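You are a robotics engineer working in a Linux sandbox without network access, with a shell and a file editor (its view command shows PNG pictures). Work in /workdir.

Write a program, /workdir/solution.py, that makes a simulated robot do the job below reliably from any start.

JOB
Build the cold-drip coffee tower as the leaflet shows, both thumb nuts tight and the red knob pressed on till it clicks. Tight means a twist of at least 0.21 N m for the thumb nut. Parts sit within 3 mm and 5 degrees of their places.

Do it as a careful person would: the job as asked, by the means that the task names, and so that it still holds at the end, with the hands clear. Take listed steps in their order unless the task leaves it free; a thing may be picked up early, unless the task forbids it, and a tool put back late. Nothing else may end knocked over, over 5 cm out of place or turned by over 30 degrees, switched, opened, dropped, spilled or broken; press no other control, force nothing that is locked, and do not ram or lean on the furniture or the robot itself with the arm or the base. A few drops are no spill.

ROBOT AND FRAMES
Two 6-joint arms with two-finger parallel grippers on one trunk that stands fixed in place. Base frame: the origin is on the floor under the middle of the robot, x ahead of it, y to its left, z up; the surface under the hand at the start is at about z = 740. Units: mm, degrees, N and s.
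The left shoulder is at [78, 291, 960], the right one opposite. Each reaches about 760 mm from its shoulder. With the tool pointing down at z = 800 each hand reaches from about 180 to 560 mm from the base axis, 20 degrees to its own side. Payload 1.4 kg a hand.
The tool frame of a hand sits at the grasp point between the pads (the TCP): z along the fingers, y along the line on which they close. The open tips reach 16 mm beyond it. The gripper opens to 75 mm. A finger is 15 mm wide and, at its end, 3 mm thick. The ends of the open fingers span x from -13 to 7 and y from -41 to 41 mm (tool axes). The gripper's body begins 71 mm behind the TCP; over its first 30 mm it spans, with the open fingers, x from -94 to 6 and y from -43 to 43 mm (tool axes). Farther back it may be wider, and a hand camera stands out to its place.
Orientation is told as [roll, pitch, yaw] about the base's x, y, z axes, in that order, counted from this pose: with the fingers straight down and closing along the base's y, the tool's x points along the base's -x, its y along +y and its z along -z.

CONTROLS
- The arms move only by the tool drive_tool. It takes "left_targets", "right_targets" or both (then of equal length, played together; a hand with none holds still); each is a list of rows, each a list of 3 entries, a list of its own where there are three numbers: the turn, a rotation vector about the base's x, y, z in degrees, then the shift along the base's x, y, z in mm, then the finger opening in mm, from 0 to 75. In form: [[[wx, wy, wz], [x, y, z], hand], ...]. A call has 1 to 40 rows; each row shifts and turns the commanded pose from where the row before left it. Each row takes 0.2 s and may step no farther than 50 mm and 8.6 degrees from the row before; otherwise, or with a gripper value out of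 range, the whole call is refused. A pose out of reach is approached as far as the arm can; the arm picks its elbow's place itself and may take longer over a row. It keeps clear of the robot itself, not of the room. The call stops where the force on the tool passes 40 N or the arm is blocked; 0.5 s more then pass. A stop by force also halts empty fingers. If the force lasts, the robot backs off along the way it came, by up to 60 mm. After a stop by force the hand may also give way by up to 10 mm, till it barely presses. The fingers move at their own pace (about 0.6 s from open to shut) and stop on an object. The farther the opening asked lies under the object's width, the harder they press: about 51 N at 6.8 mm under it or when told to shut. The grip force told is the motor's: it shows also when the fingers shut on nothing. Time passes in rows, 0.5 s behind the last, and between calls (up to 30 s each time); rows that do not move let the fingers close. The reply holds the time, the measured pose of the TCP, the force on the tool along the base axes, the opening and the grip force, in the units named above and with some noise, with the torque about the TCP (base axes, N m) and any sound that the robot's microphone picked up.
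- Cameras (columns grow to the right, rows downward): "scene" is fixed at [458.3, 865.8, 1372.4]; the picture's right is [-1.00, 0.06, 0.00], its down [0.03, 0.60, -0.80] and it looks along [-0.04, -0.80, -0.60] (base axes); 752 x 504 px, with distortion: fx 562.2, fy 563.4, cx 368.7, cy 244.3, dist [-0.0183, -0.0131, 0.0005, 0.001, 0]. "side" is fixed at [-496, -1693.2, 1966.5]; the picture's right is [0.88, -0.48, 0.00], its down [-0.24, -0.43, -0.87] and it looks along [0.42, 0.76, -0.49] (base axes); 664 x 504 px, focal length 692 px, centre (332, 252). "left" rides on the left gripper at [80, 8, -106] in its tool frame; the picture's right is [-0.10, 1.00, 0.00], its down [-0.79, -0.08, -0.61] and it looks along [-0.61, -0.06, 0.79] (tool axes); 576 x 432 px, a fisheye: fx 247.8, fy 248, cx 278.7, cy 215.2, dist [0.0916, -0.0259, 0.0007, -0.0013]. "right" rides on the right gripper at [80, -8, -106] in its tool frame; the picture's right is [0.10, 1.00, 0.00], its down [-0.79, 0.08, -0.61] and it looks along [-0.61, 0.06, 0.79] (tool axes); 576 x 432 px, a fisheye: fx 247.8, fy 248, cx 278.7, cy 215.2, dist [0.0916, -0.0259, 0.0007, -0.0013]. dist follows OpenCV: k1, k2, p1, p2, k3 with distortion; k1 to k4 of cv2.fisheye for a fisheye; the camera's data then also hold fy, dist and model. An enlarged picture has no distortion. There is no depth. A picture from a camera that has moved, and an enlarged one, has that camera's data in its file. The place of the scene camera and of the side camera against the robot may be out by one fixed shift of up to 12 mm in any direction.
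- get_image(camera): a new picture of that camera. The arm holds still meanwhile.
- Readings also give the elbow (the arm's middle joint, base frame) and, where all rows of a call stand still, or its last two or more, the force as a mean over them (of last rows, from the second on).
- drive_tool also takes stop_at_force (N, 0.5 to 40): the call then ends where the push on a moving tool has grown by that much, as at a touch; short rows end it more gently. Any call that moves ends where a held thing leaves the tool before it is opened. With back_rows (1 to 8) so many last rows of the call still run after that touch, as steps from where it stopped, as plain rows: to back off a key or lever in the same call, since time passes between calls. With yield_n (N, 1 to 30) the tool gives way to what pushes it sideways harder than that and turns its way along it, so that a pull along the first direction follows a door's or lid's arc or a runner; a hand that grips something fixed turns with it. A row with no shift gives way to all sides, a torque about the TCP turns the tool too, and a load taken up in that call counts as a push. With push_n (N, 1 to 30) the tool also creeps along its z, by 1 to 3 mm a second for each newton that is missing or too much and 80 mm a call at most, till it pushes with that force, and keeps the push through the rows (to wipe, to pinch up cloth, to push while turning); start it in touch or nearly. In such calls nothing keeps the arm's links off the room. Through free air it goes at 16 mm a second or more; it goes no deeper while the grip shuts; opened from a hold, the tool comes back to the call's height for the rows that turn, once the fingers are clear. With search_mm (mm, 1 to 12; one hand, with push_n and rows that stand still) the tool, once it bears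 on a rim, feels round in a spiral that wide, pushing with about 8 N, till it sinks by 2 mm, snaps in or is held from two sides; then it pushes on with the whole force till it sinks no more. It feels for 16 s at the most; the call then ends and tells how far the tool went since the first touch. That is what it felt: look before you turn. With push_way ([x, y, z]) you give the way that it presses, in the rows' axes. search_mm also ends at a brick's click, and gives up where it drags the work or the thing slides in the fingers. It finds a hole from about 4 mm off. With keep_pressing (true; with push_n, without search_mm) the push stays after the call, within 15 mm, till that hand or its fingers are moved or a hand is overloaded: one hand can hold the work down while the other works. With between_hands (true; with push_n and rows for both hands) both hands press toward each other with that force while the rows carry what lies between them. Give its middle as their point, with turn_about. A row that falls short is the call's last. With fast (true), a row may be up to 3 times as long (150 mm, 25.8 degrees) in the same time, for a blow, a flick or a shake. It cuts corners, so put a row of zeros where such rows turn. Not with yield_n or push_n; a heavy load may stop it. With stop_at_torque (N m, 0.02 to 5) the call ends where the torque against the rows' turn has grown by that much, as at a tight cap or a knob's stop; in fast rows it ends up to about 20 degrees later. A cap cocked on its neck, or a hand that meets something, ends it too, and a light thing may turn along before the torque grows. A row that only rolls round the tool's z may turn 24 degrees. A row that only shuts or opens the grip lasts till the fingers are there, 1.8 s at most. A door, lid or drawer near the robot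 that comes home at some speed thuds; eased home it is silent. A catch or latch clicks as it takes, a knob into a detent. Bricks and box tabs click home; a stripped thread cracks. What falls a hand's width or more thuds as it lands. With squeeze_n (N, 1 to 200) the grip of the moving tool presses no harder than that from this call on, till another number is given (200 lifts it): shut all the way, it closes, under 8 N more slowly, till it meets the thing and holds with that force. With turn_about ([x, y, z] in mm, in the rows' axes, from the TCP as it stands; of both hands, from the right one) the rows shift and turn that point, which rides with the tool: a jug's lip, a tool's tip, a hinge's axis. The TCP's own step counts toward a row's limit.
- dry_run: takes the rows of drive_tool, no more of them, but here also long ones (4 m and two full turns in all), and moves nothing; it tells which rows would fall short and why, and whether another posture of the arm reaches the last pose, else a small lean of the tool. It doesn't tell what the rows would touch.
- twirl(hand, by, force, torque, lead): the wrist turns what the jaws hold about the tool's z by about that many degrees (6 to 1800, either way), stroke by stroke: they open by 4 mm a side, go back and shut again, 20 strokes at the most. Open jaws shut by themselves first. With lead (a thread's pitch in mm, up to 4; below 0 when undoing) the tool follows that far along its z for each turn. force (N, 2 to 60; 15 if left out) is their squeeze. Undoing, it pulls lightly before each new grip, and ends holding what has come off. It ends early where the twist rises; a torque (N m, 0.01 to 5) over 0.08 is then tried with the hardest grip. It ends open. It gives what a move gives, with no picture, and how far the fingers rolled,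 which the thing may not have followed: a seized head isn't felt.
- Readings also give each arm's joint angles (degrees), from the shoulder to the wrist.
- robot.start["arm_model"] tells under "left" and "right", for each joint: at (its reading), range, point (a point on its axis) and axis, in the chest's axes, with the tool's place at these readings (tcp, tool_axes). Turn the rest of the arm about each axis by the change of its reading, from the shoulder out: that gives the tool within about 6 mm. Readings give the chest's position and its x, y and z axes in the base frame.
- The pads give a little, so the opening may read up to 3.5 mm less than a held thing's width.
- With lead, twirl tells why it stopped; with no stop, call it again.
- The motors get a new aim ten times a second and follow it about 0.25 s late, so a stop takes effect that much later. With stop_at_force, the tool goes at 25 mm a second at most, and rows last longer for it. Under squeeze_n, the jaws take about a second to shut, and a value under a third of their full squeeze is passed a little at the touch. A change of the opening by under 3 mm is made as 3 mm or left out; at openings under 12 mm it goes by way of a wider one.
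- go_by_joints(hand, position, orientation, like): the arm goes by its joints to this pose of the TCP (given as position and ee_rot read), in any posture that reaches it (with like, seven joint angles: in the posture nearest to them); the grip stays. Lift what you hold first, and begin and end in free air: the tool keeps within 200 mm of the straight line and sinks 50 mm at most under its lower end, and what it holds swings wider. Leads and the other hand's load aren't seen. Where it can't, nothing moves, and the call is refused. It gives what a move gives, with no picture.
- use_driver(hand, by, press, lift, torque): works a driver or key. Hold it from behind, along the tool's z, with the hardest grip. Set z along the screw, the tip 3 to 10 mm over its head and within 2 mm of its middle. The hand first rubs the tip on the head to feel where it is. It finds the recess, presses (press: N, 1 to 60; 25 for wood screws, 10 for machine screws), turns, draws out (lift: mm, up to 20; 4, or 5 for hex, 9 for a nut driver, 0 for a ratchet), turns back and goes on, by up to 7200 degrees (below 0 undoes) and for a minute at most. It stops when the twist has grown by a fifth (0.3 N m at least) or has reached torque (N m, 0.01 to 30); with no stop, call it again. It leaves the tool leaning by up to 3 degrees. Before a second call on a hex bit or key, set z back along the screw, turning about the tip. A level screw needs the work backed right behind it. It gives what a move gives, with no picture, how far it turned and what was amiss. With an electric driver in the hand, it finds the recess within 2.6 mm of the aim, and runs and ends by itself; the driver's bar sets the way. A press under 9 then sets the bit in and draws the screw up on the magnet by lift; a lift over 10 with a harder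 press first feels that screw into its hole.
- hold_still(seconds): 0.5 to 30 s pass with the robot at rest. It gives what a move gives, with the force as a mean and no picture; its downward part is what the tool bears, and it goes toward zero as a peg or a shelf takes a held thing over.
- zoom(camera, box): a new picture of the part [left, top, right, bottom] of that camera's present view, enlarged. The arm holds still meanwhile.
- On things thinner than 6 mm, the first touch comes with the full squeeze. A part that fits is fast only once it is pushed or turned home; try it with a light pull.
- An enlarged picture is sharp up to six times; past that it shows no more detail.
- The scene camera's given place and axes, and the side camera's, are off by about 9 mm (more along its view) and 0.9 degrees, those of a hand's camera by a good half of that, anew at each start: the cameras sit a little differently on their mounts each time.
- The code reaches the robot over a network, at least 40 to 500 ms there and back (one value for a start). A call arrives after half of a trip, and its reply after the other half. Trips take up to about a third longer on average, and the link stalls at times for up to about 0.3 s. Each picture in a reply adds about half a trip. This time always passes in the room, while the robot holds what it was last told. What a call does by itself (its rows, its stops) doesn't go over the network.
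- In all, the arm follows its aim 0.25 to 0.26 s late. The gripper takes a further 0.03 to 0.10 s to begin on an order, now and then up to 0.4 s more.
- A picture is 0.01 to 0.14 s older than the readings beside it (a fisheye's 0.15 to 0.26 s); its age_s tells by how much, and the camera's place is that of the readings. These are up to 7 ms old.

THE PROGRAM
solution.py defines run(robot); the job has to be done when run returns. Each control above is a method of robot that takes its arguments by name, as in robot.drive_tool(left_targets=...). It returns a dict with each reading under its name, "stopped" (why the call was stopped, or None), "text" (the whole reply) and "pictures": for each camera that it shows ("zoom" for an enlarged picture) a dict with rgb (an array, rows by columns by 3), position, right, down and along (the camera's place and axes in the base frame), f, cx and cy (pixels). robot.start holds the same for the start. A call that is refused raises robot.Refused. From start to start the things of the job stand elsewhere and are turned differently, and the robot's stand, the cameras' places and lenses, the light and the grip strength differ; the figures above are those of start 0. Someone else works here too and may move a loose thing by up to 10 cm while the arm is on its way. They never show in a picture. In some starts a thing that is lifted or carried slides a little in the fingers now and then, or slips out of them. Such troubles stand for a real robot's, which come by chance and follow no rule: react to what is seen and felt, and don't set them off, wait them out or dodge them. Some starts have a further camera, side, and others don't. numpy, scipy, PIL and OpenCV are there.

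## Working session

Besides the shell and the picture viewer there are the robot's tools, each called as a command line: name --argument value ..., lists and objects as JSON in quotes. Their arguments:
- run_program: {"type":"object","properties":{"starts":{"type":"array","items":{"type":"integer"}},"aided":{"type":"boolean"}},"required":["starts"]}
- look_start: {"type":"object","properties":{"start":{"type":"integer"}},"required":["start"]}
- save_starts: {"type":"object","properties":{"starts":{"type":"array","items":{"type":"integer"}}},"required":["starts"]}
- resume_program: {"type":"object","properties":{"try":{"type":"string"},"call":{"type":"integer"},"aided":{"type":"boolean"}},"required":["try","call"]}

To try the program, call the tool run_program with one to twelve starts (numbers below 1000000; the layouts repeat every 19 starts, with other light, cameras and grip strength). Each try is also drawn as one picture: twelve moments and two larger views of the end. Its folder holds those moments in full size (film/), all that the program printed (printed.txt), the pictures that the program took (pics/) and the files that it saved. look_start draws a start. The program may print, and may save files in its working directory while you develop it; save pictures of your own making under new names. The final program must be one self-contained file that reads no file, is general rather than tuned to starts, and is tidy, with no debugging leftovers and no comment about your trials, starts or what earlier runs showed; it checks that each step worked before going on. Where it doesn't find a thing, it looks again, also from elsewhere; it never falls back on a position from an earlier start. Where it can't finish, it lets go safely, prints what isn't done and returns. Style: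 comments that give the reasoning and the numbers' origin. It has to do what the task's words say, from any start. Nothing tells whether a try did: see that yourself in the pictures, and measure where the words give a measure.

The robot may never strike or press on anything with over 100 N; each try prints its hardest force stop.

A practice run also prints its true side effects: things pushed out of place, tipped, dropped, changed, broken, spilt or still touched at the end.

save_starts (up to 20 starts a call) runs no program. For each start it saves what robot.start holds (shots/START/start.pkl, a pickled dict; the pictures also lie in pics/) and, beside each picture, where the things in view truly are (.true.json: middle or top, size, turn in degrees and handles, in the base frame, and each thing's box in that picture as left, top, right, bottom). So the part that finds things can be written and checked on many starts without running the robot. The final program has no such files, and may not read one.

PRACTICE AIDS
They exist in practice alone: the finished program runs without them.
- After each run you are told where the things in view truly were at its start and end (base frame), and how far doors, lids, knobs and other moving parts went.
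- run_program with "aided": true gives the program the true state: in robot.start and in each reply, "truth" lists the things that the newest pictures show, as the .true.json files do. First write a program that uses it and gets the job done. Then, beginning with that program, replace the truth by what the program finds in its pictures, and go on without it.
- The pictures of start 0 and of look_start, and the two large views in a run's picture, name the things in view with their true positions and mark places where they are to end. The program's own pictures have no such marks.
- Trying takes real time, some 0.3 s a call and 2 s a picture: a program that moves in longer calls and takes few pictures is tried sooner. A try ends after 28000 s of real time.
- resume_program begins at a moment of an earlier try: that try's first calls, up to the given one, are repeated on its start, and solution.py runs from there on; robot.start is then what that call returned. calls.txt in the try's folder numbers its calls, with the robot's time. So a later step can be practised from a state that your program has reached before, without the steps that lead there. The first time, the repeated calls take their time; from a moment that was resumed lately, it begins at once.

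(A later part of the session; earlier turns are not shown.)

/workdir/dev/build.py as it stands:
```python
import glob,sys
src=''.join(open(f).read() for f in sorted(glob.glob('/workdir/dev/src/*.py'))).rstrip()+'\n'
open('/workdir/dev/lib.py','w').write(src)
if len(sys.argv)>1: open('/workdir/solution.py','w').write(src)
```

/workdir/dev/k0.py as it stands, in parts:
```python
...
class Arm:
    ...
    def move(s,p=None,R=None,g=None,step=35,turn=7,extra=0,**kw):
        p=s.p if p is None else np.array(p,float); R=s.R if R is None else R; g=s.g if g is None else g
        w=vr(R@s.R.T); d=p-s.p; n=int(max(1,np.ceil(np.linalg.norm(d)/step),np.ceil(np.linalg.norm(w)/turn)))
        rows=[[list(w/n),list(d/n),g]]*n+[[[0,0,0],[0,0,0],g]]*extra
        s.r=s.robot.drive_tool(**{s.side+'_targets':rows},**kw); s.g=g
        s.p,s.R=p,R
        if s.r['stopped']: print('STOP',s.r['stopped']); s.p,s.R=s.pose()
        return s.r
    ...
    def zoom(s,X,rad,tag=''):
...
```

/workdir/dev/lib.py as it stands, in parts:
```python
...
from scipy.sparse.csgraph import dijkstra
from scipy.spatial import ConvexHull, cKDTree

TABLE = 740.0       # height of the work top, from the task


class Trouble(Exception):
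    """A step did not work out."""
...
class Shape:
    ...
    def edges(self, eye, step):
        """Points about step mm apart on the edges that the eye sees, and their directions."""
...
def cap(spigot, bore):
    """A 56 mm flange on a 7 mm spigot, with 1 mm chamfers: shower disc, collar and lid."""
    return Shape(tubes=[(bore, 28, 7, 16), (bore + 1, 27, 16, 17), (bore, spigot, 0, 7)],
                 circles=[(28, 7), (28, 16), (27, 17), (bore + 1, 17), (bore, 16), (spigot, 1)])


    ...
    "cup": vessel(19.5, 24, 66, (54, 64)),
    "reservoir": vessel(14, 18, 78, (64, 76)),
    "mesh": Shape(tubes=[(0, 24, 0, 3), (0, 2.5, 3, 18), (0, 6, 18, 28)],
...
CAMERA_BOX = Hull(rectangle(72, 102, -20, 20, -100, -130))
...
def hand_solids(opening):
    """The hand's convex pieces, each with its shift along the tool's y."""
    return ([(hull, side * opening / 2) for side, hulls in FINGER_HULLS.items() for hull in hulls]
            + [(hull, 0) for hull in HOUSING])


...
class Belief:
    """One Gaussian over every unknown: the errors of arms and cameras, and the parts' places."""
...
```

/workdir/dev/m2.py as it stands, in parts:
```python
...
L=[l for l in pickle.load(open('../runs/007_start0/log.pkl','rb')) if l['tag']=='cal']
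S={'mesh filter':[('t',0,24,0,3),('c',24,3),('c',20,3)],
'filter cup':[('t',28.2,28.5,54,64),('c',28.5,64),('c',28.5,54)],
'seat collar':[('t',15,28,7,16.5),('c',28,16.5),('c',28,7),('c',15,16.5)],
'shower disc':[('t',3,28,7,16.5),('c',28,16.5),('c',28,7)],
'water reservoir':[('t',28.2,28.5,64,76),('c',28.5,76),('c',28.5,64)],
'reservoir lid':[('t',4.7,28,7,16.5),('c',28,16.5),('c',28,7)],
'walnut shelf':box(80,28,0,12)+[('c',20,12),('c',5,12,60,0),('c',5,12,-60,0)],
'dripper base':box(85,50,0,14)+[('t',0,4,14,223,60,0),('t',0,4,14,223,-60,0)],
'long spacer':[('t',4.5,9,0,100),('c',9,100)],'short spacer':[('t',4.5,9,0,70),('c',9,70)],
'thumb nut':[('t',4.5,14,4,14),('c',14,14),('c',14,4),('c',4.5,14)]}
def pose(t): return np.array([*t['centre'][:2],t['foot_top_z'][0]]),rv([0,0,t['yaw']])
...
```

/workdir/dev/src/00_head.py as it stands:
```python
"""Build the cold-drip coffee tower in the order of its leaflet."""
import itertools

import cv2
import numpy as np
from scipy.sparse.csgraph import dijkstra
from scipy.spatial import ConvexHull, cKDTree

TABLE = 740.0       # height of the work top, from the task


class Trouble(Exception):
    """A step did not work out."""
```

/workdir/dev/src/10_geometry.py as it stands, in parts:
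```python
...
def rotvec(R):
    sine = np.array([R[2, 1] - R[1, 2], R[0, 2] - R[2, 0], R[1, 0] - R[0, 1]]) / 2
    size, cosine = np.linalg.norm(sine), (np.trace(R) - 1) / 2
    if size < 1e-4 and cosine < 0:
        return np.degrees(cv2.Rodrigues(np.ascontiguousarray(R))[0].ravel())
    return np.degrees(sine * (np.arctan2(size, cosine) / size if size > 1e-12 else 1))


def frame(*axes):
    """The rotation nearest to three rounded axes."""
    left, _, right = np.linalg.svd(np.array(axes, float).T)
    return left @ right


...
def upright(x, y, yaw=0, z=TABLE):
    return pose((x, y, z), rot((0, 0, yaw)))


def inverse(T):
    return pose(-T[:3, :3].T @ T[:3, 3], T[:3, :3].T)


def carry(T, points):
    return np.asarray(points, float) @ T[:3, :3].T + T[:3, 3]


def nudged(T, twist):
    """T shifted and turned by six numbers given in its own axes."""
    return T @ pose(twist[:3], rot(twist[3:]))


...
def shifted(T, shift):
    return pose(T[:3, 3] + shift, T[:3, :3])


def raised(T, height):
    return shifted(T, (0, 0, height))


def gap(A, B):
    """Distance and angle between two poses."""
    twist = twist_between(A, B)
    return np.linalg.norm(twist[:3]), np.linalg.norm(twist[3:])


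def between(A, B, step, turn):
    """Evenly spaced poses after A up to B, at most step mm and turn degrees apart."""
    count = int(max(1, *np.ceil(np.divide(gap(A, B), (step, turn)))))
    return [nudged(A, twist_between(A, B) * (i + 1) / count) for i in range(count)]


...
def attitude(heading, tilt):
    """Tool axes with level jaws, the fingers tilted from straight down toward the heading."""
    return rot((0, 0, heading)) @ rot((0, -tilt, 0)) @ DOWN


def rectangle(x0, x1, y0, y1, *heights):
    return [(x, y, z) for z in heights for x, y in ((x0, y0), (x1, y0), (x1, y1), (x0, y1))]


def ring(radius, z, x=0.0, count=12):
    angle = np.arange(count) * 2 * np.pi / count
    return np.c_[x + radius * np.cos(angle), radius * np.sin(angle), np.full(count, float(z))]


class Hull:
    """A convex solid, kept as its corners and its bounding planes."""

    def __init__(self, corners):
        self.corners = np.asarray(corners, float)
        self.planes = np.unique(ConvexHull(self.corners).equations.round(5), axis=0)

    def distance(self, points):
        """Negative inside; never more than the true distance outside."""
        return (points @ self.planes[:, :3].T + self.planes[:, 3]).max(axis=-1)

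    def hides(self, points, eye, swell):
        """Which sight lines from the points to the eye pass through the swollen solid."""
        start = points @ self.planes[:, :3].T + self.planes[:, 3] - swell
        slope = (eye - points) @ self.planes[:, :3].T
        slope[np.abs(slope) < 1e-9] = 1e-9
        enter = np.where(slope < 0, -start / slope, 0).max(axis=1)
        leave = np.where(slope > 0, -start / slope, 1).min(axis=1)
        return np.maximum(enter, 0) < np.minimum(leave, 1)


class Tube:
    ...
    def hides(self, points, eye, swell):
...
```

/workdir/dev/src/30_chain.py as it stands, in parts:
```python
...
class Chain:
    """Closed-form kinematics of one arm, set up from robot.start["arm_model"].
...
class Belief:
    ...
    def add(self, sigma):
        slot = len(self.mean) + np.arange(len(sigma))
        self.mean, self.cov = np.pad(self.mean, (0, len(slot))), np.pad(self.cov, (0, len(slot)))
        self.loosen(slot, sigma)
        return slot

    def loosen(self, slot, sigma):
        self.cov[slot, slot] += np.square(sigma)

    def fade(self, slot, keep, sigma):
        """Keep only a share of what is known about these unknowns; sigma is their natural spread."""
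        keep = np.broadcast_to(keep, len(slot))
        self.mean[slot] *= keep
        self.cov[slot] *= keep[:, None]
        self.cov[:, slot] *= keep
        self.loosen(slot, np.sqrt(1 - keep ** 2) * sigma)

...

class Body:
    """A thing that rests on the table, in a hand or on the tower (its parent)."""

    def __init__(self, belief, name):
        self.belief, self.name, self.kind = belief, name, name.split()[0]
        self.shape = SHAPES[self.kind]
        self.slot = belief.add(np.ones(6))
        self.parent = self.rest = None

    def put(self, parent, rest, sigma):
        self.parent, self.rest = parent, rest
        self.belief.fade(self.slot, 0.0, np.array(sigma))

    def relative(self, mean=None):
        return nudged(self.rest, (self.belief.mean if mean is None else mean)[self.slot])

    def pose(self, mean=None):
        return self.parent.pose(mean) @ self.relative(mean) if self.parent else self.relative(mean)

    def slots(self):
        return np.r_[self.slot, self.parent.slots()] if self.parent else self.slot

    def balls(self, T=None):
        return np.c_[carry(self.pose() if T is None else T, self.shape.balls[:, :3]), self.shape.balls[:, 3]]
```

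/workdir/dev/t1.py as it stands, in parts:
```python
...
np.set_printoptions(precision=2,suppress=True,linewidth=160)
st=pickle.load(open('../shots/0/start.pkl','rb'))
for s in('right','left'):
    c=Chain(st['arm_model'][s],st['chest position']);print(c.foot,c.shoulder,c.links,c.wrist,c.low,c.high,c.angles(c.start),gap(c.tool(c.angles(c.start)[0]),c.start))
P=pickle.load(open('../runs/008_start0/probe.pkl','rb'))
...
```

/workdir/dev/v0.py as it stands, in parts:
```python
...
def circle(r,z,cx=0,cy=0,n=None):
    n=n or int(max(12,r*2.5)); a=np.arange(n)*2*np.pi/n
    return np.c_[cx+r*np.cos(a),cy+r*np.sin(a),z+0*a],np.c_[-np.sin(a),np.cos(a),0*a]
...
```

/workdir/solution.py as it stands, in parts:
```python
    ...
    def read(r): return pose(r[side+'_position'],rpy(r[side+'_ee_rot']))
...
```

```bash
cd /workdir
python3 - <<'E'
p='/workdir/dev/src/30_chain.py';s=open(p).read()
i=s.index('class Body:')
s=s[:i].rstrip()+'''

    def update(self, slopes, information, pull):
        """Kalman update with a measurement of a pose, in information form."""
        cross = self.cov @ slopes.T
        gain = cross @ np.linalg.inv(np.eye(6) + information @ slopes @ cross)
        self.mean += gain @ pull
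        self.cov -= gain @ information @ cross.T
        self.cov = (self.cov + self.cov.T) / 2


class Frame:
    """A pose under estimation: a nominal pose on a parent, corrected by six unknowns."""

    def __init__(self, belief):
        self.belief, self.slot = belief, belief.add(np.ones(6))
        self.parent = self.rest = None

    def put(self, parent, rest, sigma):
        self.parent, self.rest = parent, rest
        self.belief.fade(self.slot, 0.0, np.array(sigma))

    def relative(self, mean=None):
        return nudged(self.rest, (self.belief.mean if mean is None else mean)[self.slot])

    def pose(self, mean=None):
        return self.parent.pose(mean) @ self.relative(mean) if self.parent else self.relative(mean)

    def slots(self):
        return np.r_[self.slot, self.parent.slots()] if self.parent else self.slot


class Body(Frame):
    """A thing that rests on the table (no parent), in a hand or on the tower."""

    def __init__(self, belief, name):
        super().__init__(belief)
        self.name, self.kind = name, name.split()[0]
        self.shape = SHAPES[self.kind]

    def balls(self, T=None):
        return np.c_[carry(self.pose() if T is None else T, self.shape.balls[:, :3]), self.shape.balls[:, 3]]

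    def doubt(self, shift, turn=0.0):
        """The thing may have slid or turned on what it stands on."""
        self.belief.loosen(self.slot, np.array([shift, shift, 0, 0, 0, turn]))


'''
open(p,'w').write(s)
E
cat > dev/src/40_vision.py <<'E'
# ---------------------------------------------------------------------------
# Measuring in pictures: a part's edges are drawn where it is expected and
# pulled onto the edges that the picture shows.
# ---------------------------------------------------------------------------

class Lens:
    """Maps points in a camera's axes to the pixels of one of its pictures."""

    def __init__(self, picture):
        self.focal = np.array([picture["f"], picture.get("fy", picture["f"])])
        self.centre = np.array([picture["cx"], picture["cy"]])
        self.size = np.array(picture["rgb"].shape[1::-1])
        self.fisheye = picture.get("model") == "fisheye"
        self.dist = picture.get("dist") or [0] * 5

    def pixels(self, points):
        flat, depth = points[..., :2], points[..., 2:]
        if self.fisheye:
            out = np.linalg.norm(flat, axis=-1, keepdims=True) + 1e-9
            angle = np.minimum(np.arctan2(out, depth), 1.5)
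            flat = flat / out * angle * np.polyval([*self.dist[::-1], 1], angle ** 2)
        else:
            k1, k2, p1, p2, k3 = self.dist
            flat = flat / np.maximum(depth, 1e-3)
            square = np.minimum((flat ** 2).sum(axis=-1, keepdims=True), 1.5)
            flat = (flat * (np.polyval([k3, k2, k1, 1], square) + 2 * flat @ [[p2], [p1]])
                    + square * (p2, p1))
        return self.centre + self.focal * flat

    def shows(self, points, border=4):
        """In the picture, and within the 63 degrees past which a fisheye's image circle darkens."""
        pixels = self.pixels(points)
        return ((pixels > border).all(axis=-1) & (pixels < self.size - 1 - border).all(axis=-1)
                & (points[..., 2] > 0.45 * np.linalg.norm(points, axis=-1)))


def camera_pose(picture):
    return pose(picture["position"], frame(picture["right"], picture["down"], picture["along"]))


class Camera(Frame):
    def __init__(self, belief, name, picture, arm=None):
        super().__init__(belief)
        self.name, self.lens = name, Lens(picture)
        # The task gives 9 mm and 0.9 degrees for a fixed camera and a good half of that for a hand's.
        if arm:
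            self.put(arm, inverse(arm.read) @ camera_pose(picture), [4, 4, 5, 0.5, 0.5, 0.5])
        else:
            self.put(None, camera_pose(picture), [10, 10, 14, 0.9, 0.9, 0.9])

    def box(self, points):
        """The square to enlarge so that it holds the points, or None if they are out of view."""
        points = carry(inverse(self.pose()), points)
        pixels = self.lens.pixels(points[self.lens.shows(points)])
        if len(pixels) == 0:
            return None
        # Enlarging more than six times shows no more detail.
        half = np.clip(np.ptp(pixels, axis=0).max() / 2, self.lens.size[0] / 12, self.lens.size[1] / 2 - 1)
        middle = np.clip((pixels.min(axis=0) + pixels.max(axis=0)) / 2, half, self.lens.size - 1 - half)
        return [int(value) for value in (*(middle - half), *(middle + half))]


def sample(image, pixels, mode=cv2.INTER_LINEAR):
    pixels = pixels.astype(np.float32)
    return cv2.remap(image, pixels[..., 0], pixels[..., 1], mode, borderMode=cv2.BORDER_REPLICATE)


def blurred(image, sigma):
    return cv2.GaussianBlur(image, (0, 0), sigma)


def doubled(normals):
    """Directions at twice their angle, so that light-to-dark and dark-to-light count alike."""
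    x, y = normals[..., 0], normals[..., 1]
    return np.stack([x * x - y * y, 2 * x * y], axis=-1)


def edge_field(image, faint):
    """Each pixel's doubled edge normal, of length near 1 where the contrast is well over faint."""
    slopes = np.stack([cv2.Sobel(image, cv2.CV_32F, *order, scale=1 / 8) for order in ((1, 0), (0, 1))], axis=-1)
    field = doubled(slopes).sum(axis=2)
    return field / (np.linalg.norm(field, axis=-1, keepdims=True) + faint ** 2)


class View:
    """One picture. It is kept as log colour, in which neither exposure nor colour cast changes an edge."""

    FAINT = 0.035       # change of log colour per pixel that wood grain and noise stay under

    def __init__(self, camera, picture):
        self.camera, self.lens = camera, Lens(picture)
        self.image = blurred(np.log(picture["rgb"].astype(np.float32) + 16), 0.8)
        self.field = edge_field(self.image, self.FAINT)

    def draw(self, T, points, ways):
        """Pixels and normals of edge points, and the pixels that each moves per mm or degree of the part."""
        pixels = self.lens.pixels(carry(T, points))
        motion = np.stack([self.lens.pixels(carry(T, points + step)) - pixels for step in np.eye(3) * 0.1], 2) * 10
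        tangents = np.einsum("nij,nj->ni", motion, ways)
        normals = tangents[:, ::-1] * (1, -1) / (np.linalg.norm(tangents, axis=1, keepdims=True) + 1e-9)
        across = np.einsum("ni,nij->nj", normals, motion)
        return pixels, normals, np.c_[across, np.radians(np.cross(points, across))]

    def slide(self, pixels, normals, spread):
        """The shift, within 3.5 spreads, that lays the drawn edges best on the picture's, and its grain."""
        step = max(1.0, spread / 7)
        line = np.arange(-25, 26) * step
        shifts = np.stack(np.meshgrid(*[line[np.abs(line) <= 3.5 * spread + 2]] * 2), axis=-1).reshape(-1, 2)
        few = slice(None, None, len(pixels) // 150 + 1)
        field = sample(blurred(self.field, step), pixels[few] + shifts[:, None])
        score = (field * doubled(normals[few])).sum(axis=2).mean(axis=1)
        score *= 1 - 0.02 * (shifts ** 2).sum(axis=1) / (spread + 1) ** 2      # ties go to the nearer one
        return shifts[score.argmax()], step

    def nearest_edges(self, pixels, normals, sigma):
        """Along each normal: the offset to the picture's edge, and how sure that match is (0 to 1)."""
        offsets = np.arange(-int(2.5 * sigma) - 2.5, int(2.5 * sigma) + 2.6, 0.5)
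        lines = pixels[:, None] + offsets[:, None] * normals[:, None]
        aside = (normals[:, ::-1] * (1, -1))[:, None]
        profile = np.mean([sample(self.image, lines + k * aside, cv2.INTER_CUBIC) for k in (-1.5, 0, 1.5)], axis=0)
        contrast = np.linalg.norm(profile[:, 2:] - profile[:, :-2], axis=2)
        before, here, after = contrast[:, :-2], contrast[:, 1:-1], contrast[:, 2:]
        peak = (here > before) & (here >= after)
        offsets = offsets[2:-2] + peak * 0.25 * (before - after) / np.minimum(before + after - 2 * here, -1e-6)
        weights = peak * here ** 2 / (here ** 2 + self.FAINT ** 2) * np.exp(-0.5 * (offsets / sigma) ** 2)
        total = weights.sum(axis=1)
        return (weights * offsets).sum(axis=1) / (total + 1e-9), total / (total + 0.15)

    def fit(self, T, cov, points, ways):
        """Fit a part that is expected at T (camera axes) with the given covariance.

        Returns what the picture tells about the part's twist from T, as information
        matrix and pull, and the share of the edge points that found an edge.
        """
        prior = np.linalg.inv(cov + 1e-6 * np.eye(6))
        pixels, normals, slopes = self.draw(T, points, ways)
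        spread = np.sqrt(np.percentile(np.einsum("ni,ij,nj->n", slopes, cov, slopes), 85))
        shift, step = self.slide(pixels, normals, spread)
        offsets, sure = normals @ shift, np.ones(len(points))
        # Sizes are known to about 0.15 mm and edges to 0.3 px. These errors are shared by
        # neighbouring points, so all points together count as no more than 16.
        noise = np.hypot(0.3, 0.15 * np.median(np.linalg.norm(slopes[:, :3], axis=1)))
        share = min(16 / len(points), 0.2)
        # Growing the part by 0.1 mm is a seventh unknown: it keeps size from passing for distance.
        outward = points - points.mean(axis=0)
        outward *= 0.1 / np.sqrt((outward ** 2).sum(axis=1).mean())
        twist = np.zeros(6)
        widest = max(2.0 * step, 0.4 * spread, 2.0 * noise, 1.5)
        for i, sigma in enumerate([step, *np.geomspace(widest, max(noise, 0.8), 6)]):
            if i:
                pixels, normals, slopes = self.draw(nudged(T, twist), points, ways)
                offsets, sure = self.nearest_edges(pixels, normals, sigma)
            weights = sure * share / noise ** 2
            growth = (slopes[:, :3] * outward).sum(axis=1)
            mixed = slopes.T @ (weights * growth)
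            weighted = slopes.T * weights - np.outer(mixed, weights * growth) / (1 + weights @ growth ** 2)
            information, pull = weighted @ slopes, weighted @ (offsets + slopes @ twist)
            twist = np.linalg.solve(information + prior, pull)
        return Fit(information, pull, sure.mean(), np.sqrt(twist @ prior @ twist))


# A measurement of a pose; surprise is how many standard deviations it lies from the expected one.
Fit = collections.namedtuple("Fit", "information pull quality surprise")


E
sed -i 's/^import itertools/import collections\nimport itertools/' dev/src/00_head.py
cat > dev/src/50_arm.py <<'E'
# ---------------------------------------------------------------------------
# The arms
# ---------------------------------------------------------------------------

class Arm:
    """One arm. Its methods take and give true poses; only read and aim are as the motors tell.

    The true joint angles differ from the read ones by an offset, a part that grows with
    the angle (sag), and play that changes as the joint moves. The belief holds all three.
    """

    MIDDLE = np.array([0, 10, 100, 40, 0, 0])               # angles of a usual working posture
    PLAY = np.array([0.15, 0.15, 0.15, 0.3, 0.3, 0.3])      # what the other two leave unexplained

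    def __init__(self, cell, side):
        start, belief = cell.robot.start, cell.belief
        self.cell, self.side, self.sign = cell, side, 1 if side == "left" else -1
        self.chain = Chain(start["arm_model"][side], start["chest position"])
        self.offset, self.sag = belief.add([2.5] * 6), belief.add([0.5] * 6)
        self.play, self.shift = belief.add(self.PLAY), belief.add([2, 2, 2])
        self.angles = self.chain.angles(self.chain.start)[0]
        self.note(start)
        self.aim, self.opening, self.held = self.read, OPEN, None
        self.camera = Camera(belief, side, start["pictures"][side], self)

    def note(self, reply):
        roll, pitch, yaw = reply[self.side + "_ee_rot"]
        R = rot((0, 0, yaw)) @ rot((0, pitch, 0)) @ rot((roll, 0, 0)) @ DOWN
        self.note_pose(pose(reply[self.side + "_position"], R))
        self.width = reply[self.side + "_grip_width"]

    def note_pose(self, read):
        angles = self.chain.angles(read)[0]
        self.cell.belief.fade(self.play, np.exp(-np.abs(angles - self.angles) / 15), self.PLAY)
        self.read, self.angles = read, angles

    def error(self, angles, mean):
        return mean[self.offset] + mean[self.play] + mean[self.sag] * np.radians(angles - self.MIDDLE)

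    def tool(self, angles, mean=None):
        mean = self.cell.belief.mean if mean is None else mean
        return shifted(self.chain.tool(angles + self.error(angles, mean)), mean[self.shift])

    def pose(self, mean=None):
        return self.tool(self.angles, mean)

    def slots(self):
        return np.r_[self.offset, self.sag, self.play, self.shift]

    def solve(self, T):
        """The angles, as they would be read, that bring the tool truly to T."""
        mean = self.cell.belief.mean
        true = self.chain.angles(shifted(T, -mean[self.shift]))[0]
        return true - self.error(true - self.error(true, mean), mean)

    def leeway(self, angles):
        """Degrees to the nearest joint limit. Under 15 degrees of bend the elbow counts as stretched."""
        return min((angles - self.chain.low).min(), (self.chain.high - angles).min(), angles[2] - 15)

    def rows(self, path):
        """Rows that take the aim through these read poses."""
        rows = []
        for T in path:
            turn, shift = rotvec(T[:3, :3] @ self.aim[:3, :3].T), T[:3, 3] - self.aim[:3, 3]
            rows.append([turn.tolist(), shift.tolist(), float(self.opening)])
            self.aim = T
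        return rows

    def line(self, T, step=25):
        """Read poses on the straight way from the aim to the true pose T."""
        return between(self.aim, self.chain.tool(self.solve(T)), step, 6)

    def go(self, T, step=25, rest=2, **options):
        return self.cell.drive({self: self.line(T, step)}, rest, **options)

    def trust(self):
        """Count further moves from where the tool is, which takes out the soft joints' droop."""
        self.aim = self.read

    def settle(self, T, within=1.5, tries=3):
        """Bring the tool to T in free air. Friction leaves each try about a millimetre off."""
        for _ in range(tries):
            distance, angle = gap(self.pose(), T)
            if distance < within and angle < within:
                return
            self.trust()
            self.go(T)

    def jaws(self, opening, **options):
        self.opening = opening
        return self.cell.drive({self: [self.aim]}, 2, **options)

    def solids(self, opening=None, T=None):
        """The hand's convex pieces with their poses."""
        T = self.pose() if T is None else T
        return [(hull, T @ pose((0, y, 0))) for hull, y in hand_solids(self.width if opening is None else opening)]


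E

```

```text
(no output)
```

```bash
cd /workdir && cat > dev/src/60_room.py <<'E'
# ---------------------------------------------------------------------------
# Keeping clear. The controller guards only the robot itself, so every move is
# checked against the things on the table.
# ---------------------------------------------------------------------------

class Room:
    """What one arm has to keep clear of, as things stand now."""

    MARGIN = 18     # a moving tool trails its aim and cuts corners by about a centimetre

    def __init__(self, arm, ignore=(), alone=False):
        self.arm, cell = arm, arm.cell
        self.hulls = cell.fixtures
        things = [body for body in cell.bodies.values() if body not in ignore and body.parent is not arm]
        balls = [body.balls() for body in things] + [np.array([(0, 0, 0, 0)])]
        if not alone:
            balls.append(cell.other(arm).balls())
        self.balls = np.vstack(balls)

    def clearance(self, T, opening=None, load=None):
        """The least gap between the arm at T and anything else; load gives balls in tool axes."""
        opening = self.arm.opening if opening is None else opening
        links = self.arm.chain.balls(self.arm.chain.angles(T)[0])
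        near = np.vstack([self.balls, links[:4]])
        near = np.c_[carry(inverse(T), near[:, :3]), near[:, 3]]
        near = near[np.linalg.norm(near[:, :3] - (0, 0, -50), axis=1) < 220 + near[:, 3]]
        gaps = [(hull.distance(near[:, :3] - (0, y, 0)) - near[:, 3]).min(initial=60)
                for hull, y in hand_solids(opening) + [(CAMERA_BOX, 0)]]
        gaps.append(ball_gap(links[2:], self.balls))
        own = hand_balls(opening)
        if load is not None:
            gaps.append(ball_gap(load, near))
            own = np.vstack([own, load])
        own = np.vstack([np.c_[carry(T, own[:, :3]), own[:, 3]], links[5:]])
        gaps += [(hull.distance(own[:, :3]) - own[:, 3]).min() for hull in self.hulls]
        return min(*gaps, (own[:, 2] - own[:, 3]).min() - TABLE)

    def rate(self, poses, opening=None, load=None):
        """The least clearance over these poses, or minus infinity if the arm cannot reach one."""
        if any(self.arm.leeway(self.arm.solve(T)) < 4 for T in poses):
            return -np.inf
        return min(self.clearance(T, opening, load) for T in poses)

    def route(self, goal):
        """Joint angles from here to the goal's, found on a road map that is checked only where used."""
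        arm = self.arm
        load = arm.held.balls(arm.held.relative()) if arm.held else None
        ends = np.array([arm.angles, goal])
        weight = np.array([6, 5, 5, 4, 3, 2])       # about the mm that a degree of each joint moves the hand

        def spare(angles):
            """Clearance beyond what is asked, which is less than the margin only near a tight end."""
            asked = np.min(tight + 0.2 * np.linalg.norm((ends - angles) * weight, axis=1), initial=self.MARGIN)
            return self.clearance(arm.tool(angles), load=load) - asked

        def free(a, b):
            count = int(np.linalg.norm((b - a) * weight) / 15) + 2
            return all(spare(angles) > 0 for angles in chance.permutation(np.linspace(a, b, count)))

        tight = np.array([self.clearance(arm.tool(angles), load=load) - 1.5 for angles in ends])
        chance = np.random.default_rng(0)
        nodes, checked = list(ends), {}
        lifts = [arm.solve(raised(arm.tool(angles), height)) for angles in ends for height in (40, 90, 160)]
        for count in (0, 0, 60, 200):
            guesses = [ends[0] + chance.random() * (ends[1] - ends[0]) + chance.normal((0, -12, 0, 0, 0, 0), 20)
                       for _ in range(count)] or lifts * bool(checked)
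            nodes += [angles for angles in guesses if arm.leeway(angles) > 4 and spare(angles) > 0]
            cost = cdist(np.array(nodes) * weight, np.array(nodes) * weight) + 40
            for _ in range(80):
                for (i, j), passable in checked.items():
                    cost[i, j] = cost[j, i] = cost[i, j] if passable else np.inf
                length, before = dijkstra(cost, indices=1, return_predecessors=True)
                if np.isinf(length[0]):
                    break
                way = [0]
                while way[-1] != 1:
                    way.append(before[way[-1]])
                for i, j in itertools.pairwise(way):
                    if (i, j) not in checked:
                        checked[i, j] = free(nodes[i], nodes[j])
                    if not checked[i, j]:
                        break
                else:
                    return [nodes[i] for i in way]
        return None


def ball_gap(these, those):
    return (cdist(these[:, :3], those[:, :3]) - these[:, 3:] - those[:, 3]).min(initial=60)


# ---------------------------------------------------------------------------
# The robot as a whole
# ---------------------------------------------------------------------------

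class Cell:
    """The robot with its cameras, and what is known of the things round it."""

    def __init__(self, robot):
        self.robot, self.belief = robot, Belief()
        self.arms = [Arm(self, "left"), Arm(self, "right")]
        self.scene = Camera(self.belief, "scene", robot.start["pictures"]["scene"])
        self.bodies = {}
        # The robot's platform, mast and arm columns, with the 20 mm that its controller keeps from them.
        self.fixtures = [Hull(rectangle(-120, 180, -450, 450, 700, 870)), Hull(rectangle(-100, 0, -50, 50, 850, 1600))]
        self.fixtures += [Hull(np.vstack([ring(65, z) for z in (850, 1020)]) + (60, y, 0)) for y in (-300, 300)]

    def other(self, arm):
        return self.arms[arm is self.arms[0]]

    def body(self, name):
        if name not in self.bodies:
            self.bodies[name] = Body(self.belief, name)
        return self.bodies[name]

    def call(self, control, **arguments):
        reply = getattr(self.robot, control)(**arguments)
        for arm in self.arms:
            arm.note(reply)
        return reply

    def drive(self, paths, rest=2, **options):
        """Take arms along lists of read poses. The wrist needs two still rows to come to rest."""
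        count = max(map(len, paths.values())) + rest
        for first in range(0, count, 40):
            steps = range(first, min(first + 40, count))
            targets = {arm.side + "_targets": arm.rows([path[min(i, len(path) - 1)] for i in steps])
                       for arm, path in paths.items()}
            reply = self.call("drive_tool", **targets, **options)
            if reply["stopped"]:
                for arm in paths:
                    arm.trust()
                break
        return reply

    def travel(self, arm, T):
        """Take the arm to T round everything in the way. Returns False if there is no such way."""
        route = Room(arm).route(arm.solve(T))
        if route is None:
            return False
        arm.trust()
        path = [arm.aim]
        for a, b in itertools.pairwise(route):
            fine = [arm.chain.tool(angles) for angles in np.linspace(a, b, int(np.abs(b - a).max()) + 2)]
            for here, following in itertools.pairwise(fine):
                distance, angle = gap(path[-1], following)
                if distance > 36 or angle > 7.5:
                    path.append(here)
            path.append(fine[-1])
        reply = self.drive({arm: path[1:]}, rest=3)
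        if reply["stopped"]:
            raise Trouble(f"the {arm.side} arm was stopped on its way: {reply['stopped']}")
        return True

    def picture(self, camera, points=None):
        """A new view: the whole picture, or the part that holds the points, enlarged."""
        if points is None:
            picture = self.robot.get_image(camera=camera.name)["pictures"][camera.name]
        else:
            box = camera.box(points)
            if box is None:
                return None
            picture = self.robot.zoom(camera=camera.name, box=box)["pictures"]["zoom"]
        if camera.parent:
            camera.parent.note_pose(camera_pose(picture) @ inverse(camera.rest))
        return View(camera, picture)

    def hidden(self, points, camera, but=None):
        """Which points something hides from the camera. Solids are swollen, as their places are unsure."""
        eye = camera.pose()[:3, 3]
        solids = [(body.shape, body.pose(), 0.8) for body in self.bodies.values() if body is not but]
        solids += [(hull, T, 2 if arm is camera.parent else 4) for arm in self.arms for hull, T in arm.solids()]
        solids += [(self.fixtures[0], np.eye(4), -10)]
        hidden = np.zeros(len(points), bool)
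        for arm in self.arms:
            if arm is not camera.parent:
                solids.append((CAMERA_BOX, arm.pose(), 4))
                hidden |= balls_hide(arm.chain.balls(arm.chain.angles(arm.pose())[0]), points, eye)
        for solid, T, swell in solids:
            back = inverse(T)
            hidden |= solid.hides(carry(back, points), carry(back, eye), swell)
        return hidden

    def measure(self, view, body, least=0.55, most=5.0):
        """Fit the body in the view, and let the belief take the result if it is good and credible."""
        def seen(mean):
            return inverse(view.camera.pose(mean)) @ body.pose(mean)

        T = seen(self.belief.mean)
        eye = inverse(T)[:3, 3]
        step = np.clip(5 * np.linalg.norm(eye) / view.lens.focal[0], 1, 4)      # points about 5 pixels apart
        points, ways = body.shape.edges(eye, step)
        keep = view.lens.shows(carry(T, points))
        keep[keep] = ~self.hidden(carry(body.pose(), points[keep]), view.camera, body)
        if keep.sum() < 15:
            return None
        slopes = self.belief.slopes(seen, np.union1d(view.camera.slots(), body.slots()))
        fit = view.fit(T, slopes @ self.belief.cov @ slopes.T, points[keep], ways[keep])
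        if fit.quality < least or fit.surprise > most:
            return False
        self.belief.update(slopes, fit.information, fit.pull)
        return fit


def balls_hide(balls, points, eye):
    way = eye - points
    toward = balls[:, None, :3] - points
    share = np.clip((toward * way).sum(axis=2) / (way * way).sum(axis=1), 0, 1)
    return (np.linalg.norm(toward - share[..., None] * way, axis=2) < balls[:, 3:]).any(axis=0)


E
python3 - <<'E'
p='/workdir/dev/src/00_head.py';s=open(p).read()
s=s.replace("from scipy.spatial import ConvexHull, cKDTree","from scipy.spatial import ConvexHull\nfrom scipy.spatial.distance import cdist").replace("from the task\n","from the task\nOPEN = 75.0         # the gripper's widest opening\n")
open(p,'w').write(s)
p='/workdir/dev/src/10_geometry.py';s=open(p).read()
s=s.replace('''        self.corners = np.asarray(corners, float)
        self.planes = np.unique(ConvexHull(self.corners).equations.round(5), axis=0)
''','''        self.hull = ConvexHull(corners)
        self.planes = np.unique(self.hull.equations.round(5), axis=0)

    def skin(self, step):
        """Its corners, and points about step mm apart on the edges of its triangles."""
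        corners = self.hull.points
        points = list(corners[self.hull.vertices])
        for i, j in {tuple(sorted(pair)) for face in self.hull.simplices for pair in itertools.combinations(face, 2)}:
            for point in np.linspace(corners[i], corners[j], int(np.linalg.norm(corners[i] - corners[j]) / step) + 2):
                if cdist([point], points).min() > 0.7 * step:
                    points.append(point)
        return np.array(points)
''').replace("kept as its corners and its bounding planes","kept as its bounding planes")
open(p,'w').write(s)
p='/workdir/dev/src/20_shapes.py';s=open(p).read()
s=s.rstrip()+'''


@functools.cache
def skin_of(hull):
    return np.pad(hull.skin(14), ((0, 0), (0, 1)))


def hand_balls(opening):
    """Points all over the hand, as balls without size."""
    return np.vstack([skin_of(hull) + (0, y, 0, 0) for hull, y in hand_solids(opening) + [(CAMERA_BOX, 0)]])


'''
open(p,'w').write(s)
p='/workdir/dev/src/50_arm.py';s=open(p).read()
s=s.rstrip()+'''

    def balls(self, T=None, opening=None):
        """Hand and links as the other arm has to avoid them, with the controller's own margin."""
        T = self.pose() if T is None else T
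        hand = hand_balls(self.opening if opening is None else opening)
        return np.vstack([np.c_[carry(T, hand[:, :3]), hand[:, 3] + 12],
                          self.chain.balls(self.chain.angles(T)[0]) + (0, 0, 0, 12)])


'''
open(p,'w').write(s)
E
sed -i 's/^import itertools/import functools\nimport itertools/' dev/src/00_head.py; python3 dev/build.py
cat > dev/hooks.py <<'E'
"""dev-only instrumentation"""
import lib, pickle, os, time, json, builtins
from lib import *
np.set_printoptions(precision=2,suppress=True,linewidth=200)
G=dict(n=0,calls=0,t=0,truth=None,views=[],save=True,t0=time.time(),raw=False)
class Wrap:
    def __init__(s,robot): s._r=robot; s.start=robot.start; s.Refused=robot.Refused; G['truth']=robot.start.get('truth')
    def __getattr__(s,k):
        f=getattr(s._r,k)
        def g(**kw):
            r=f(**kw); G['calls']+=1; G['t']=r.get('t',G['t']); G['last']=r
            if r.get('truth'): G['truth']=r['truth']
            if r.get('stopped'): log('STOPPED',k,r['stopped'])
            for key in r:
                if 'sound' in key or 'hear' in key:
                    if r[key]: log('SOUND',key,r[key])
            if 'short' in r.get('text','') and k=='drive_tool': log('SHORT',r['text'][-300:])
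            return r
        return g
def log(*a): builtins.print(f"[{G['calls']} t{G['t']:.0f} r{time.time()-G['t0']:.0f}]",*a,flush=True)
_vi=View.__init__
def vi(s,camera,picture):
    _vi(s,camera,picture); flush(); s.picture=picture; G['n']+=1; s.n=G['n']; s.marks=[]; s.notes=[]; G['view']=s; s.call=G['calls']
View.__init__=vi
def flush():
    v=G.pop('view',None)
    if v is None or not G['save']: return
    os.makedirs('v',exist_ok=True)
    im=(255*(v.picture['rgb']/255.)**.7).astype(np.uint8)
    for px,col in v.marks:
        for u,c in zip(px,col):
            if np.abs(u).max()<3000: cv2.circle(im,(int(u[0]*8),int(u[1]*8)),6,c,-1,cv2.LINE_AA,3)
    if v.camera.parent: im=im[::-1,::-1].copy()
    for i,t in enumerate([f'{v.n} c{v.call} {v.camera.name}']+v.notes): cv2.putText(im,t,(4,16+16*i),0,.5,(255,255,0),1,cv2.LINE_AA)
    cv2.imwrite(f'v/{v.n:03d}.jpg',im[:,:,::-1],[1,88])
    if G['raw']:
        cell=G.get('cell')
        pickle.dump(dict(picture=v.picture,camera=v.camera.name,pose=v.camera.pose(),mount=v.camera.relative(),rest=v.camera.rest,truth=G['truth'],
            bodies={n:b.pose() for n,b in cell.bodies.items()},arms={a.side:(a.pose(),a.read,a.width) for a in cell.arms},tag=G.get('tag')),open(f'v/{v.n:03d}.pkl','wb'))
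_fit=View.fit
def fit(s,T,cov,points,ways,*a,**k):
    f=_fit(s,T,cov,points,ways,*a,**k)
    tw=np.linalg.solve(f.information+np.linalg.inv(cov+1e-6*np.eye(6)),f.pull)
    px,n,sl=s.draw(nudged(T,tw),points,ways); off,sure=s.nearest_edges(px,n,1.)
    s.marks.append((px,[(0,255,0) if w>.5 else (255,0,255) for w in sure])); G['tw']=tw; G['np']=len(points); G['rms']=np.sqrt((sure*off**2).sum()/(sure.sum()+1e-6))
    return f
View.fit=fit
_m=Cell.measure
def measure(s,view,body,*a,**k):
    G['cell']=s; G['fit']=None
    r=_m(s,view,body,*a,**k)
    f=G['fit']
    if r is not None and f is not None:
        t=f"{body.name} {'ok' if r else 'BAD'} q{f.quality:.2f} s{f.surprise:.1f} n{G['np']} rms{G['rms']:.2f} d{G['tw'][:3].round(1)} {G['tw'][3:].round(1)}"
        view.notes.append(t); 
        if G.get('verbose',1): log('  v',view.n,view.camera.name,t)
    return r
Cell.measure=measure
_f2=View.fit
def fit2(s,*a,**k): G['fit']=_f2(s,*a,**k); return G['fit']
View.fit=fit2
NAMES={'dripper base':'base','long spacer':'long','short spacer':'short','walnut shelf':'shelf','coffee carafe':'carafe','filter cup':'cup','mesh filter':'mesh','shower disc':'disc','seat collar':'collar','water reservoir':'reservoir','valve rod':'valve','reservoir lid':'lid','thumb nut':'nut','red knob':'knob'}
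def truth_bodies(truth):
    out={}
    for t in truth:
        k=NAMES.get(t['name'])
        if k is None: continue
        n=k if k not in('long','short','shelf','nut') else f"{k} {1+sum(x.split()[0]==k for x in out)}"
        out[n]=t
    return out
E
python3 -c "
import json;t=json.load(open('/workdir/shots/0/pics/000_scene.true.json'));print(type(t), t[0] if isinstance(t,list) else t.keys())"; cd dev; python3 -c "
import lib,time;print(len(lib.hand_balls(75)))"; head -c 600 ../runs/009_start0/calls.txt
```

```text
<class 'dict'> dict_keys(['time_s', 'things'])
506
1 0.8 s drive_tool
2 2.8 s drive_tool
3 3.6 s drive_tool
4 4.5 s drive_tool
5 5.3 s drive_tool
6 6.1 s drive_tool
7 6.9 s drive_tool
8 7.7 s drive_tool
9 8.6 s drive_tool
10 9.4 s drive_tool
11 10.5 s drive_tool
12 11.3 s drive_tool
13 12.1 s drive_tool
14 12.9 s drive_tool
15 13.8 s drive_tool
16 14.6 s drive_tool
17 15.4 s drive_tool
18 16.2 s drive_tool
19 17.0 s drive_tool
20 17.8 s drive_tool
21 18.7 s drive_tool
22 19.5 s drive_tool
23 20.3 s drive_tool
24 21.1 s drive_tool
25 21.9 s drive_tool
26 22.8 s drive_tool
27 23.6 s drive_tool
28 24.4 s drive_tool
29 25.2 s drive_tool
30 26.1 s 
```

```bash
cd /workdir && python3 -c "
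import json;t=json.load(open('/workdir/shots/0/pics/000_scene.true.json'));print(t['things'][0])"
cat >> dev/hooks.py <<'E'
def put_truth(cell,only=None,sig=1.0):
    for n,t in truth_bodies(G['truth']).items():
        if only and n not in only: continue
        b=cell.body(n); c=t['centre']; z=TABLE+(10 if b.kind in('long','short','valve') else 0)
        b.put(None,upright(c[0],c[1],t['yaw'],z),[sig,sig,.2,.1,.1,sig])
E
cat > solution.py <<'E'
import sys; sys.path.insert(0,'/workdir/dev')
from hooks import *
def run(robot):
    G['raw']=True
    robot=Wrap(robot); cell=Cell(robot); G['cell']=cell
    pickle.dump(robot.start,open('start.pkl','wb'))
    put_truth(cell,['base'],3.); base=cell.body('base')
    cell.drive({a:between(a.aim,pose(np.r_[a.read[:2,3],1050],attitude(0,18)),25,6) for a in cell.arms})
    v=cell.picture(cell.scene);cell.measure(v,base)
    v=cell.picture(cell.scene,base.balls()[:,:3]);cell.measure(v,base)
    for x,y,z,h,t in [(300,200,1030,-20,8),(390,170,1090,-10,35),(320,420,1040,0,15),(300,330,1060,-45,30)]:
        for a in cell.arms:
            T=pose((x,a.sign*y,z),attitude(a.sign*h,t))
            log(a.side,a.solve(T),a.leeway(a.solve(T)))
            if not cell.travel(a,T): log('no way');continue
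            G['tag']='survey';v=cell.picture(a.camera);cell.measure(v,base)
            G['tag']='base';v=cell.picture(a.camera,base.balls()[:,:3])
            if v: cell.measure(v,base)
            log(a.side,'offset',cell.belief.mean[a.offset],'mount',cell.belief.mean[a.camera.slot])
    G['tag']='survey';v=cell.picture(cell.scene);cell.measure(v,base)
    G['tag']='fingers'
    for o in (75,30):
        for a in cell.arms: a.opening=o
        cell.drive({a:[a.aim] for a in cell.arms},4)
        for a in cell.arms: cell.picture(a.camera,carry(a.pose(),rectangle(-25,10,-o/2-12,o/2+12,22,-15)))
    flush()
E
```

```text
{'name': 'dripper base', 'centre': [381.0, 41.0, 852.0], 'size': [170.0, 100.0, 223.0], 'yaw': -92.0, 'tilt': 0, 'foot_top_z': [740.0, 963.0], 'box': [353, 123, 411, 278]}
```

run_program --starts '[0,2]' --aided true

```text
start 0: the program crashed; ended at 0 s after 0 calls; force stops 0; side effects: none; picture: runs/010_start0/film.png
truly, at the start (base frame, mm): dripper base middle [381.0, 41.0, 852.0], turned -92.0 degrees; long spacer middle [570.0, 311.0, 800.0], turned -67.0 degrees; short spacer middle [609.0, 219.0, 785.0], turned -67.0 degrees; walnut shelf middle [433.0, 332.0, 746.0], turned -93.0 degrees; long spacer middle [589.0, 265.0, 800.0], turned -67.0 degrees; short spacer middle [628.0, 173.0, 785.0], turned -67.0 degrees; walnut shelf middle [212.0, 304.0, 746.0], turned 80.0 degrees; coffee carafe middle [263.0, 16.0, 777.0], turned 3.0 degrees; filter cup middle [350.0, -361.0, 773.0], turned -100.0 degrees; mesh filter middle [255.0, -249.0, 754.0], turned -115.0 degrees; shower disc middle [488.0, -273.0, 748.0], turned -101.0 degrees; seat collar middle [476.0, -358.0, 748.0], turned -3.0 degrees; water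 reservoir middle [442.0, -139.0, 779.0], turned -32.0 degrees; valve rod middle [648.0, 127.0, 799.0], turned -67.0 degrees; reservoir lid middle [339.0, -104.0, 748.0], turned 123.0 degrees; thumb nut middle [660.0, 437.0, 747.0], turned 158.0 degrees
truly, at the end (base frame, mm): dripper base middle [381.0, 41.0, 852.0], turned -92.0 degrees; long spacer middle [570.0, 311.0, 800.0], turned -67.0 degrees; short spacer middle [609.0, 219.0, 785.0], turned -67.0 degrees; walnut shelf middle [433.0, 332.0, 746.0], turned -93.0 degrees; long spacer middle [589.0, 265.0, 800.0], turned -67.0 degrees; short spacer middle [628.0, 173.0, 785.0], turned -67.0 degrees; walnut shelf middle [212.0, 304.0, 746.0], turned 80.0 degrees; coffee carafe middle [263.0, 16.0, 777.0], turned 3.0 degrees; filter cup middle [350.0, -361.0, 773.0], turned -100.0 degrees; mesh filter middle [255.0, -249.0, 754.0], turned -115.0 degrees; shower disc middle [488.0, -273.0, 748.0], turned -101.0 degrees; seat collar middle [476.0, -358.0, 748.0], turned -3.0 degrees; water reservoir middle [442.0, -139.0, 779.0], turned -32.0 degrees; valve rod middle [648.0, 127.0, 799.0], turned -67.0 degrees; reservoir lid middle [339.0, -104.0, 748.0], turned 123.0 degrees; thumb nut middle [660.0, 437.0, 747.0], turned 158.0 degrees
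Traceback (most recent call last):
  File "solution.py", line 5, in run
    robot=Wrap(robot); cell=Cell(robot); G['cell']=cell
                            ~~~~^^^^^^^
  File "/workdir/dev/lib.py", line 824, in __init__
    self.arms = [Arm(self, "left"), Arm(self, "right")]
                 ~~~^^^^^^^^^^^^^^
  File "/workdir/dev/lib.py", line 642, in __init__
    self.camera = Camera(belief, side, start["pictures"][side], self)
                  ~~~~~~^^^^^^^^^^^^^^^^^^^^^^^^^^^^^^^^^^^^^^^^^^^^^
  File "/workdir/dev/lib.py", line 497, in __init__
    self.name, self.lens = name, Lens(picture)
                                 ~~~~^^^^^^^^^
  File "/workdir/dev/lib.py", line 467, in __init__
    self.dist = picture.get("dist") or [0] * 5
                ^^^^^^^^^^^^^^^^^^^^^^^^^^^^^^
ValueError: The truth value of an array with more than one element is ambiguous. Use a.any() or a.all()

start 2: the program crashed; ended at 0 s after 0 calls; force stops 0; side effects: none; picture: runs/010_start2/film.png
truly, at the start (base frame, mm): dripper base middle [395.0, 35.0, 852.0], turned -51.0 degrees; long spacer middle [497.0, 378.0, 800.0], turned -94.0 degrees; short spacer middle [491.0, 279.0, 785.0], turned -94.0 degrees; walnut shelf middle [402.0, 236.0, 746.0], turned -91.0 degrees; long spacer middle [494.0, 329.0, 800.0], turned -94.0 degrees; short spacer middle [488.0, 229.0, 785.0], turned -94.0 degrees; walnut shelf middle [240.0, 265.0, 746.0], turned 65.0 degrees; coffee carafe middle [560.0, -16.0, 777.0], turned 155.0 degrees; filter cup middle [466.0, -162.0, 773.0], turned -111.0 degrees; mesh filter middle [370.0, -267.0, 754.0], turned 126.0 degrees; shower disc middle [269.0, -316.0, 748.0], turned -87.0 degrees; seat collar middle [452.0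, -247.0, 748.0], turned -99.0 degrees; water reservoir middle [424.0, -401.0, 779.0], turned 89.0 degrees; valve rod middle [485.0, 179.0, 799.0], turned -94.0 degrees; reservoir lid middle [278.0, -140.0, 748.0], turned -154.0 degrees; thumb nut middle [566.0, 160.0, 747.0], turned -114.0 degrees
truly, at the end (base frame, mm): dripper base middle [395.0, 35.0, 852.0], turned -51.0 degrees; long spacer middle [497.0, 378.0, 800.0], turned -94.0 degrees; short spacer middle [491.0, 279.0, 785.0], turned -94.0 degrees; walnut shelf middle [402.0, 236.0, 746.0], turned -91.0 degrees; long spacer middle [494.0, 329.0, 800.0], turned -94.0 degrees; short spacer middle [488.0, 229.0, 785.0], turned -94.0 degrees; walnut shelf middle [240.0, 265.0, 746.0], turned 65.0 degrees; coffee carafe middle [560.0, -16.0, 777.0], turned 155.0 degrees; filter cup middle [466.0, -162.0, 773.0], turned -111.0 degrees; mesh filter middle [370.0, -267.0, 754.0], turned 126.0 degrees; shower disc middle [269.0, -316.0, 748.0], turned -87.0 degrees; seat collar middle [452.0, -247.0, 748.0], turned -99.0 degrees; water reservoir middle [424.0, -401.0, 779.0], turned 89.0 degrees; valve rod middle [485.0, 179.0, 799.0], turned -94.0 degrees; reservoir lid middle [278.0, -140.0, 748.0], turned -154.0 degrees; thumb nut middle [566.0, 160.0, 747.0], turned -114.0 degrees
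Traceback (most recent call last):
  File "solution.py", line 5, in run
    robot=Wrap(robot); cell=Cell(robot); G['cell']=cell
                            ~~~~^^^^^^^
  File "/workdir/dev/lib.py", line 824, in __init__
    self.arms = [Arm(self, "left"), Arm(self, "right")]
                 ~~~^^^^^^^^^^^^^^
  File "/workdir/dev/lib.py", line 642, in __init__
    self.camera = Camera(belief, side, start["pictures"][side], self)
                  ~~~~~~^^^^^^^^^^^^^^^^^^^^^^^^^^^^^^^^^^^^^^^^^^^^^
  File "/workdir/dev/lib.py", line 497, in __init__
    self.name, self.lens = name, Lens(picture)
                                 ~~~~^^^^^^^^^
  File "/workdir/dev/lib.py", line 467, in __init__
    self.dist = picture.get("dist") or [0] * 5
                ^^^^^^^^^^^^^^^^^^^^^^^^^^^^^^
ValueError: The truth value of an array with more than one element is ambiguous. Use a.any() or a.all()
```

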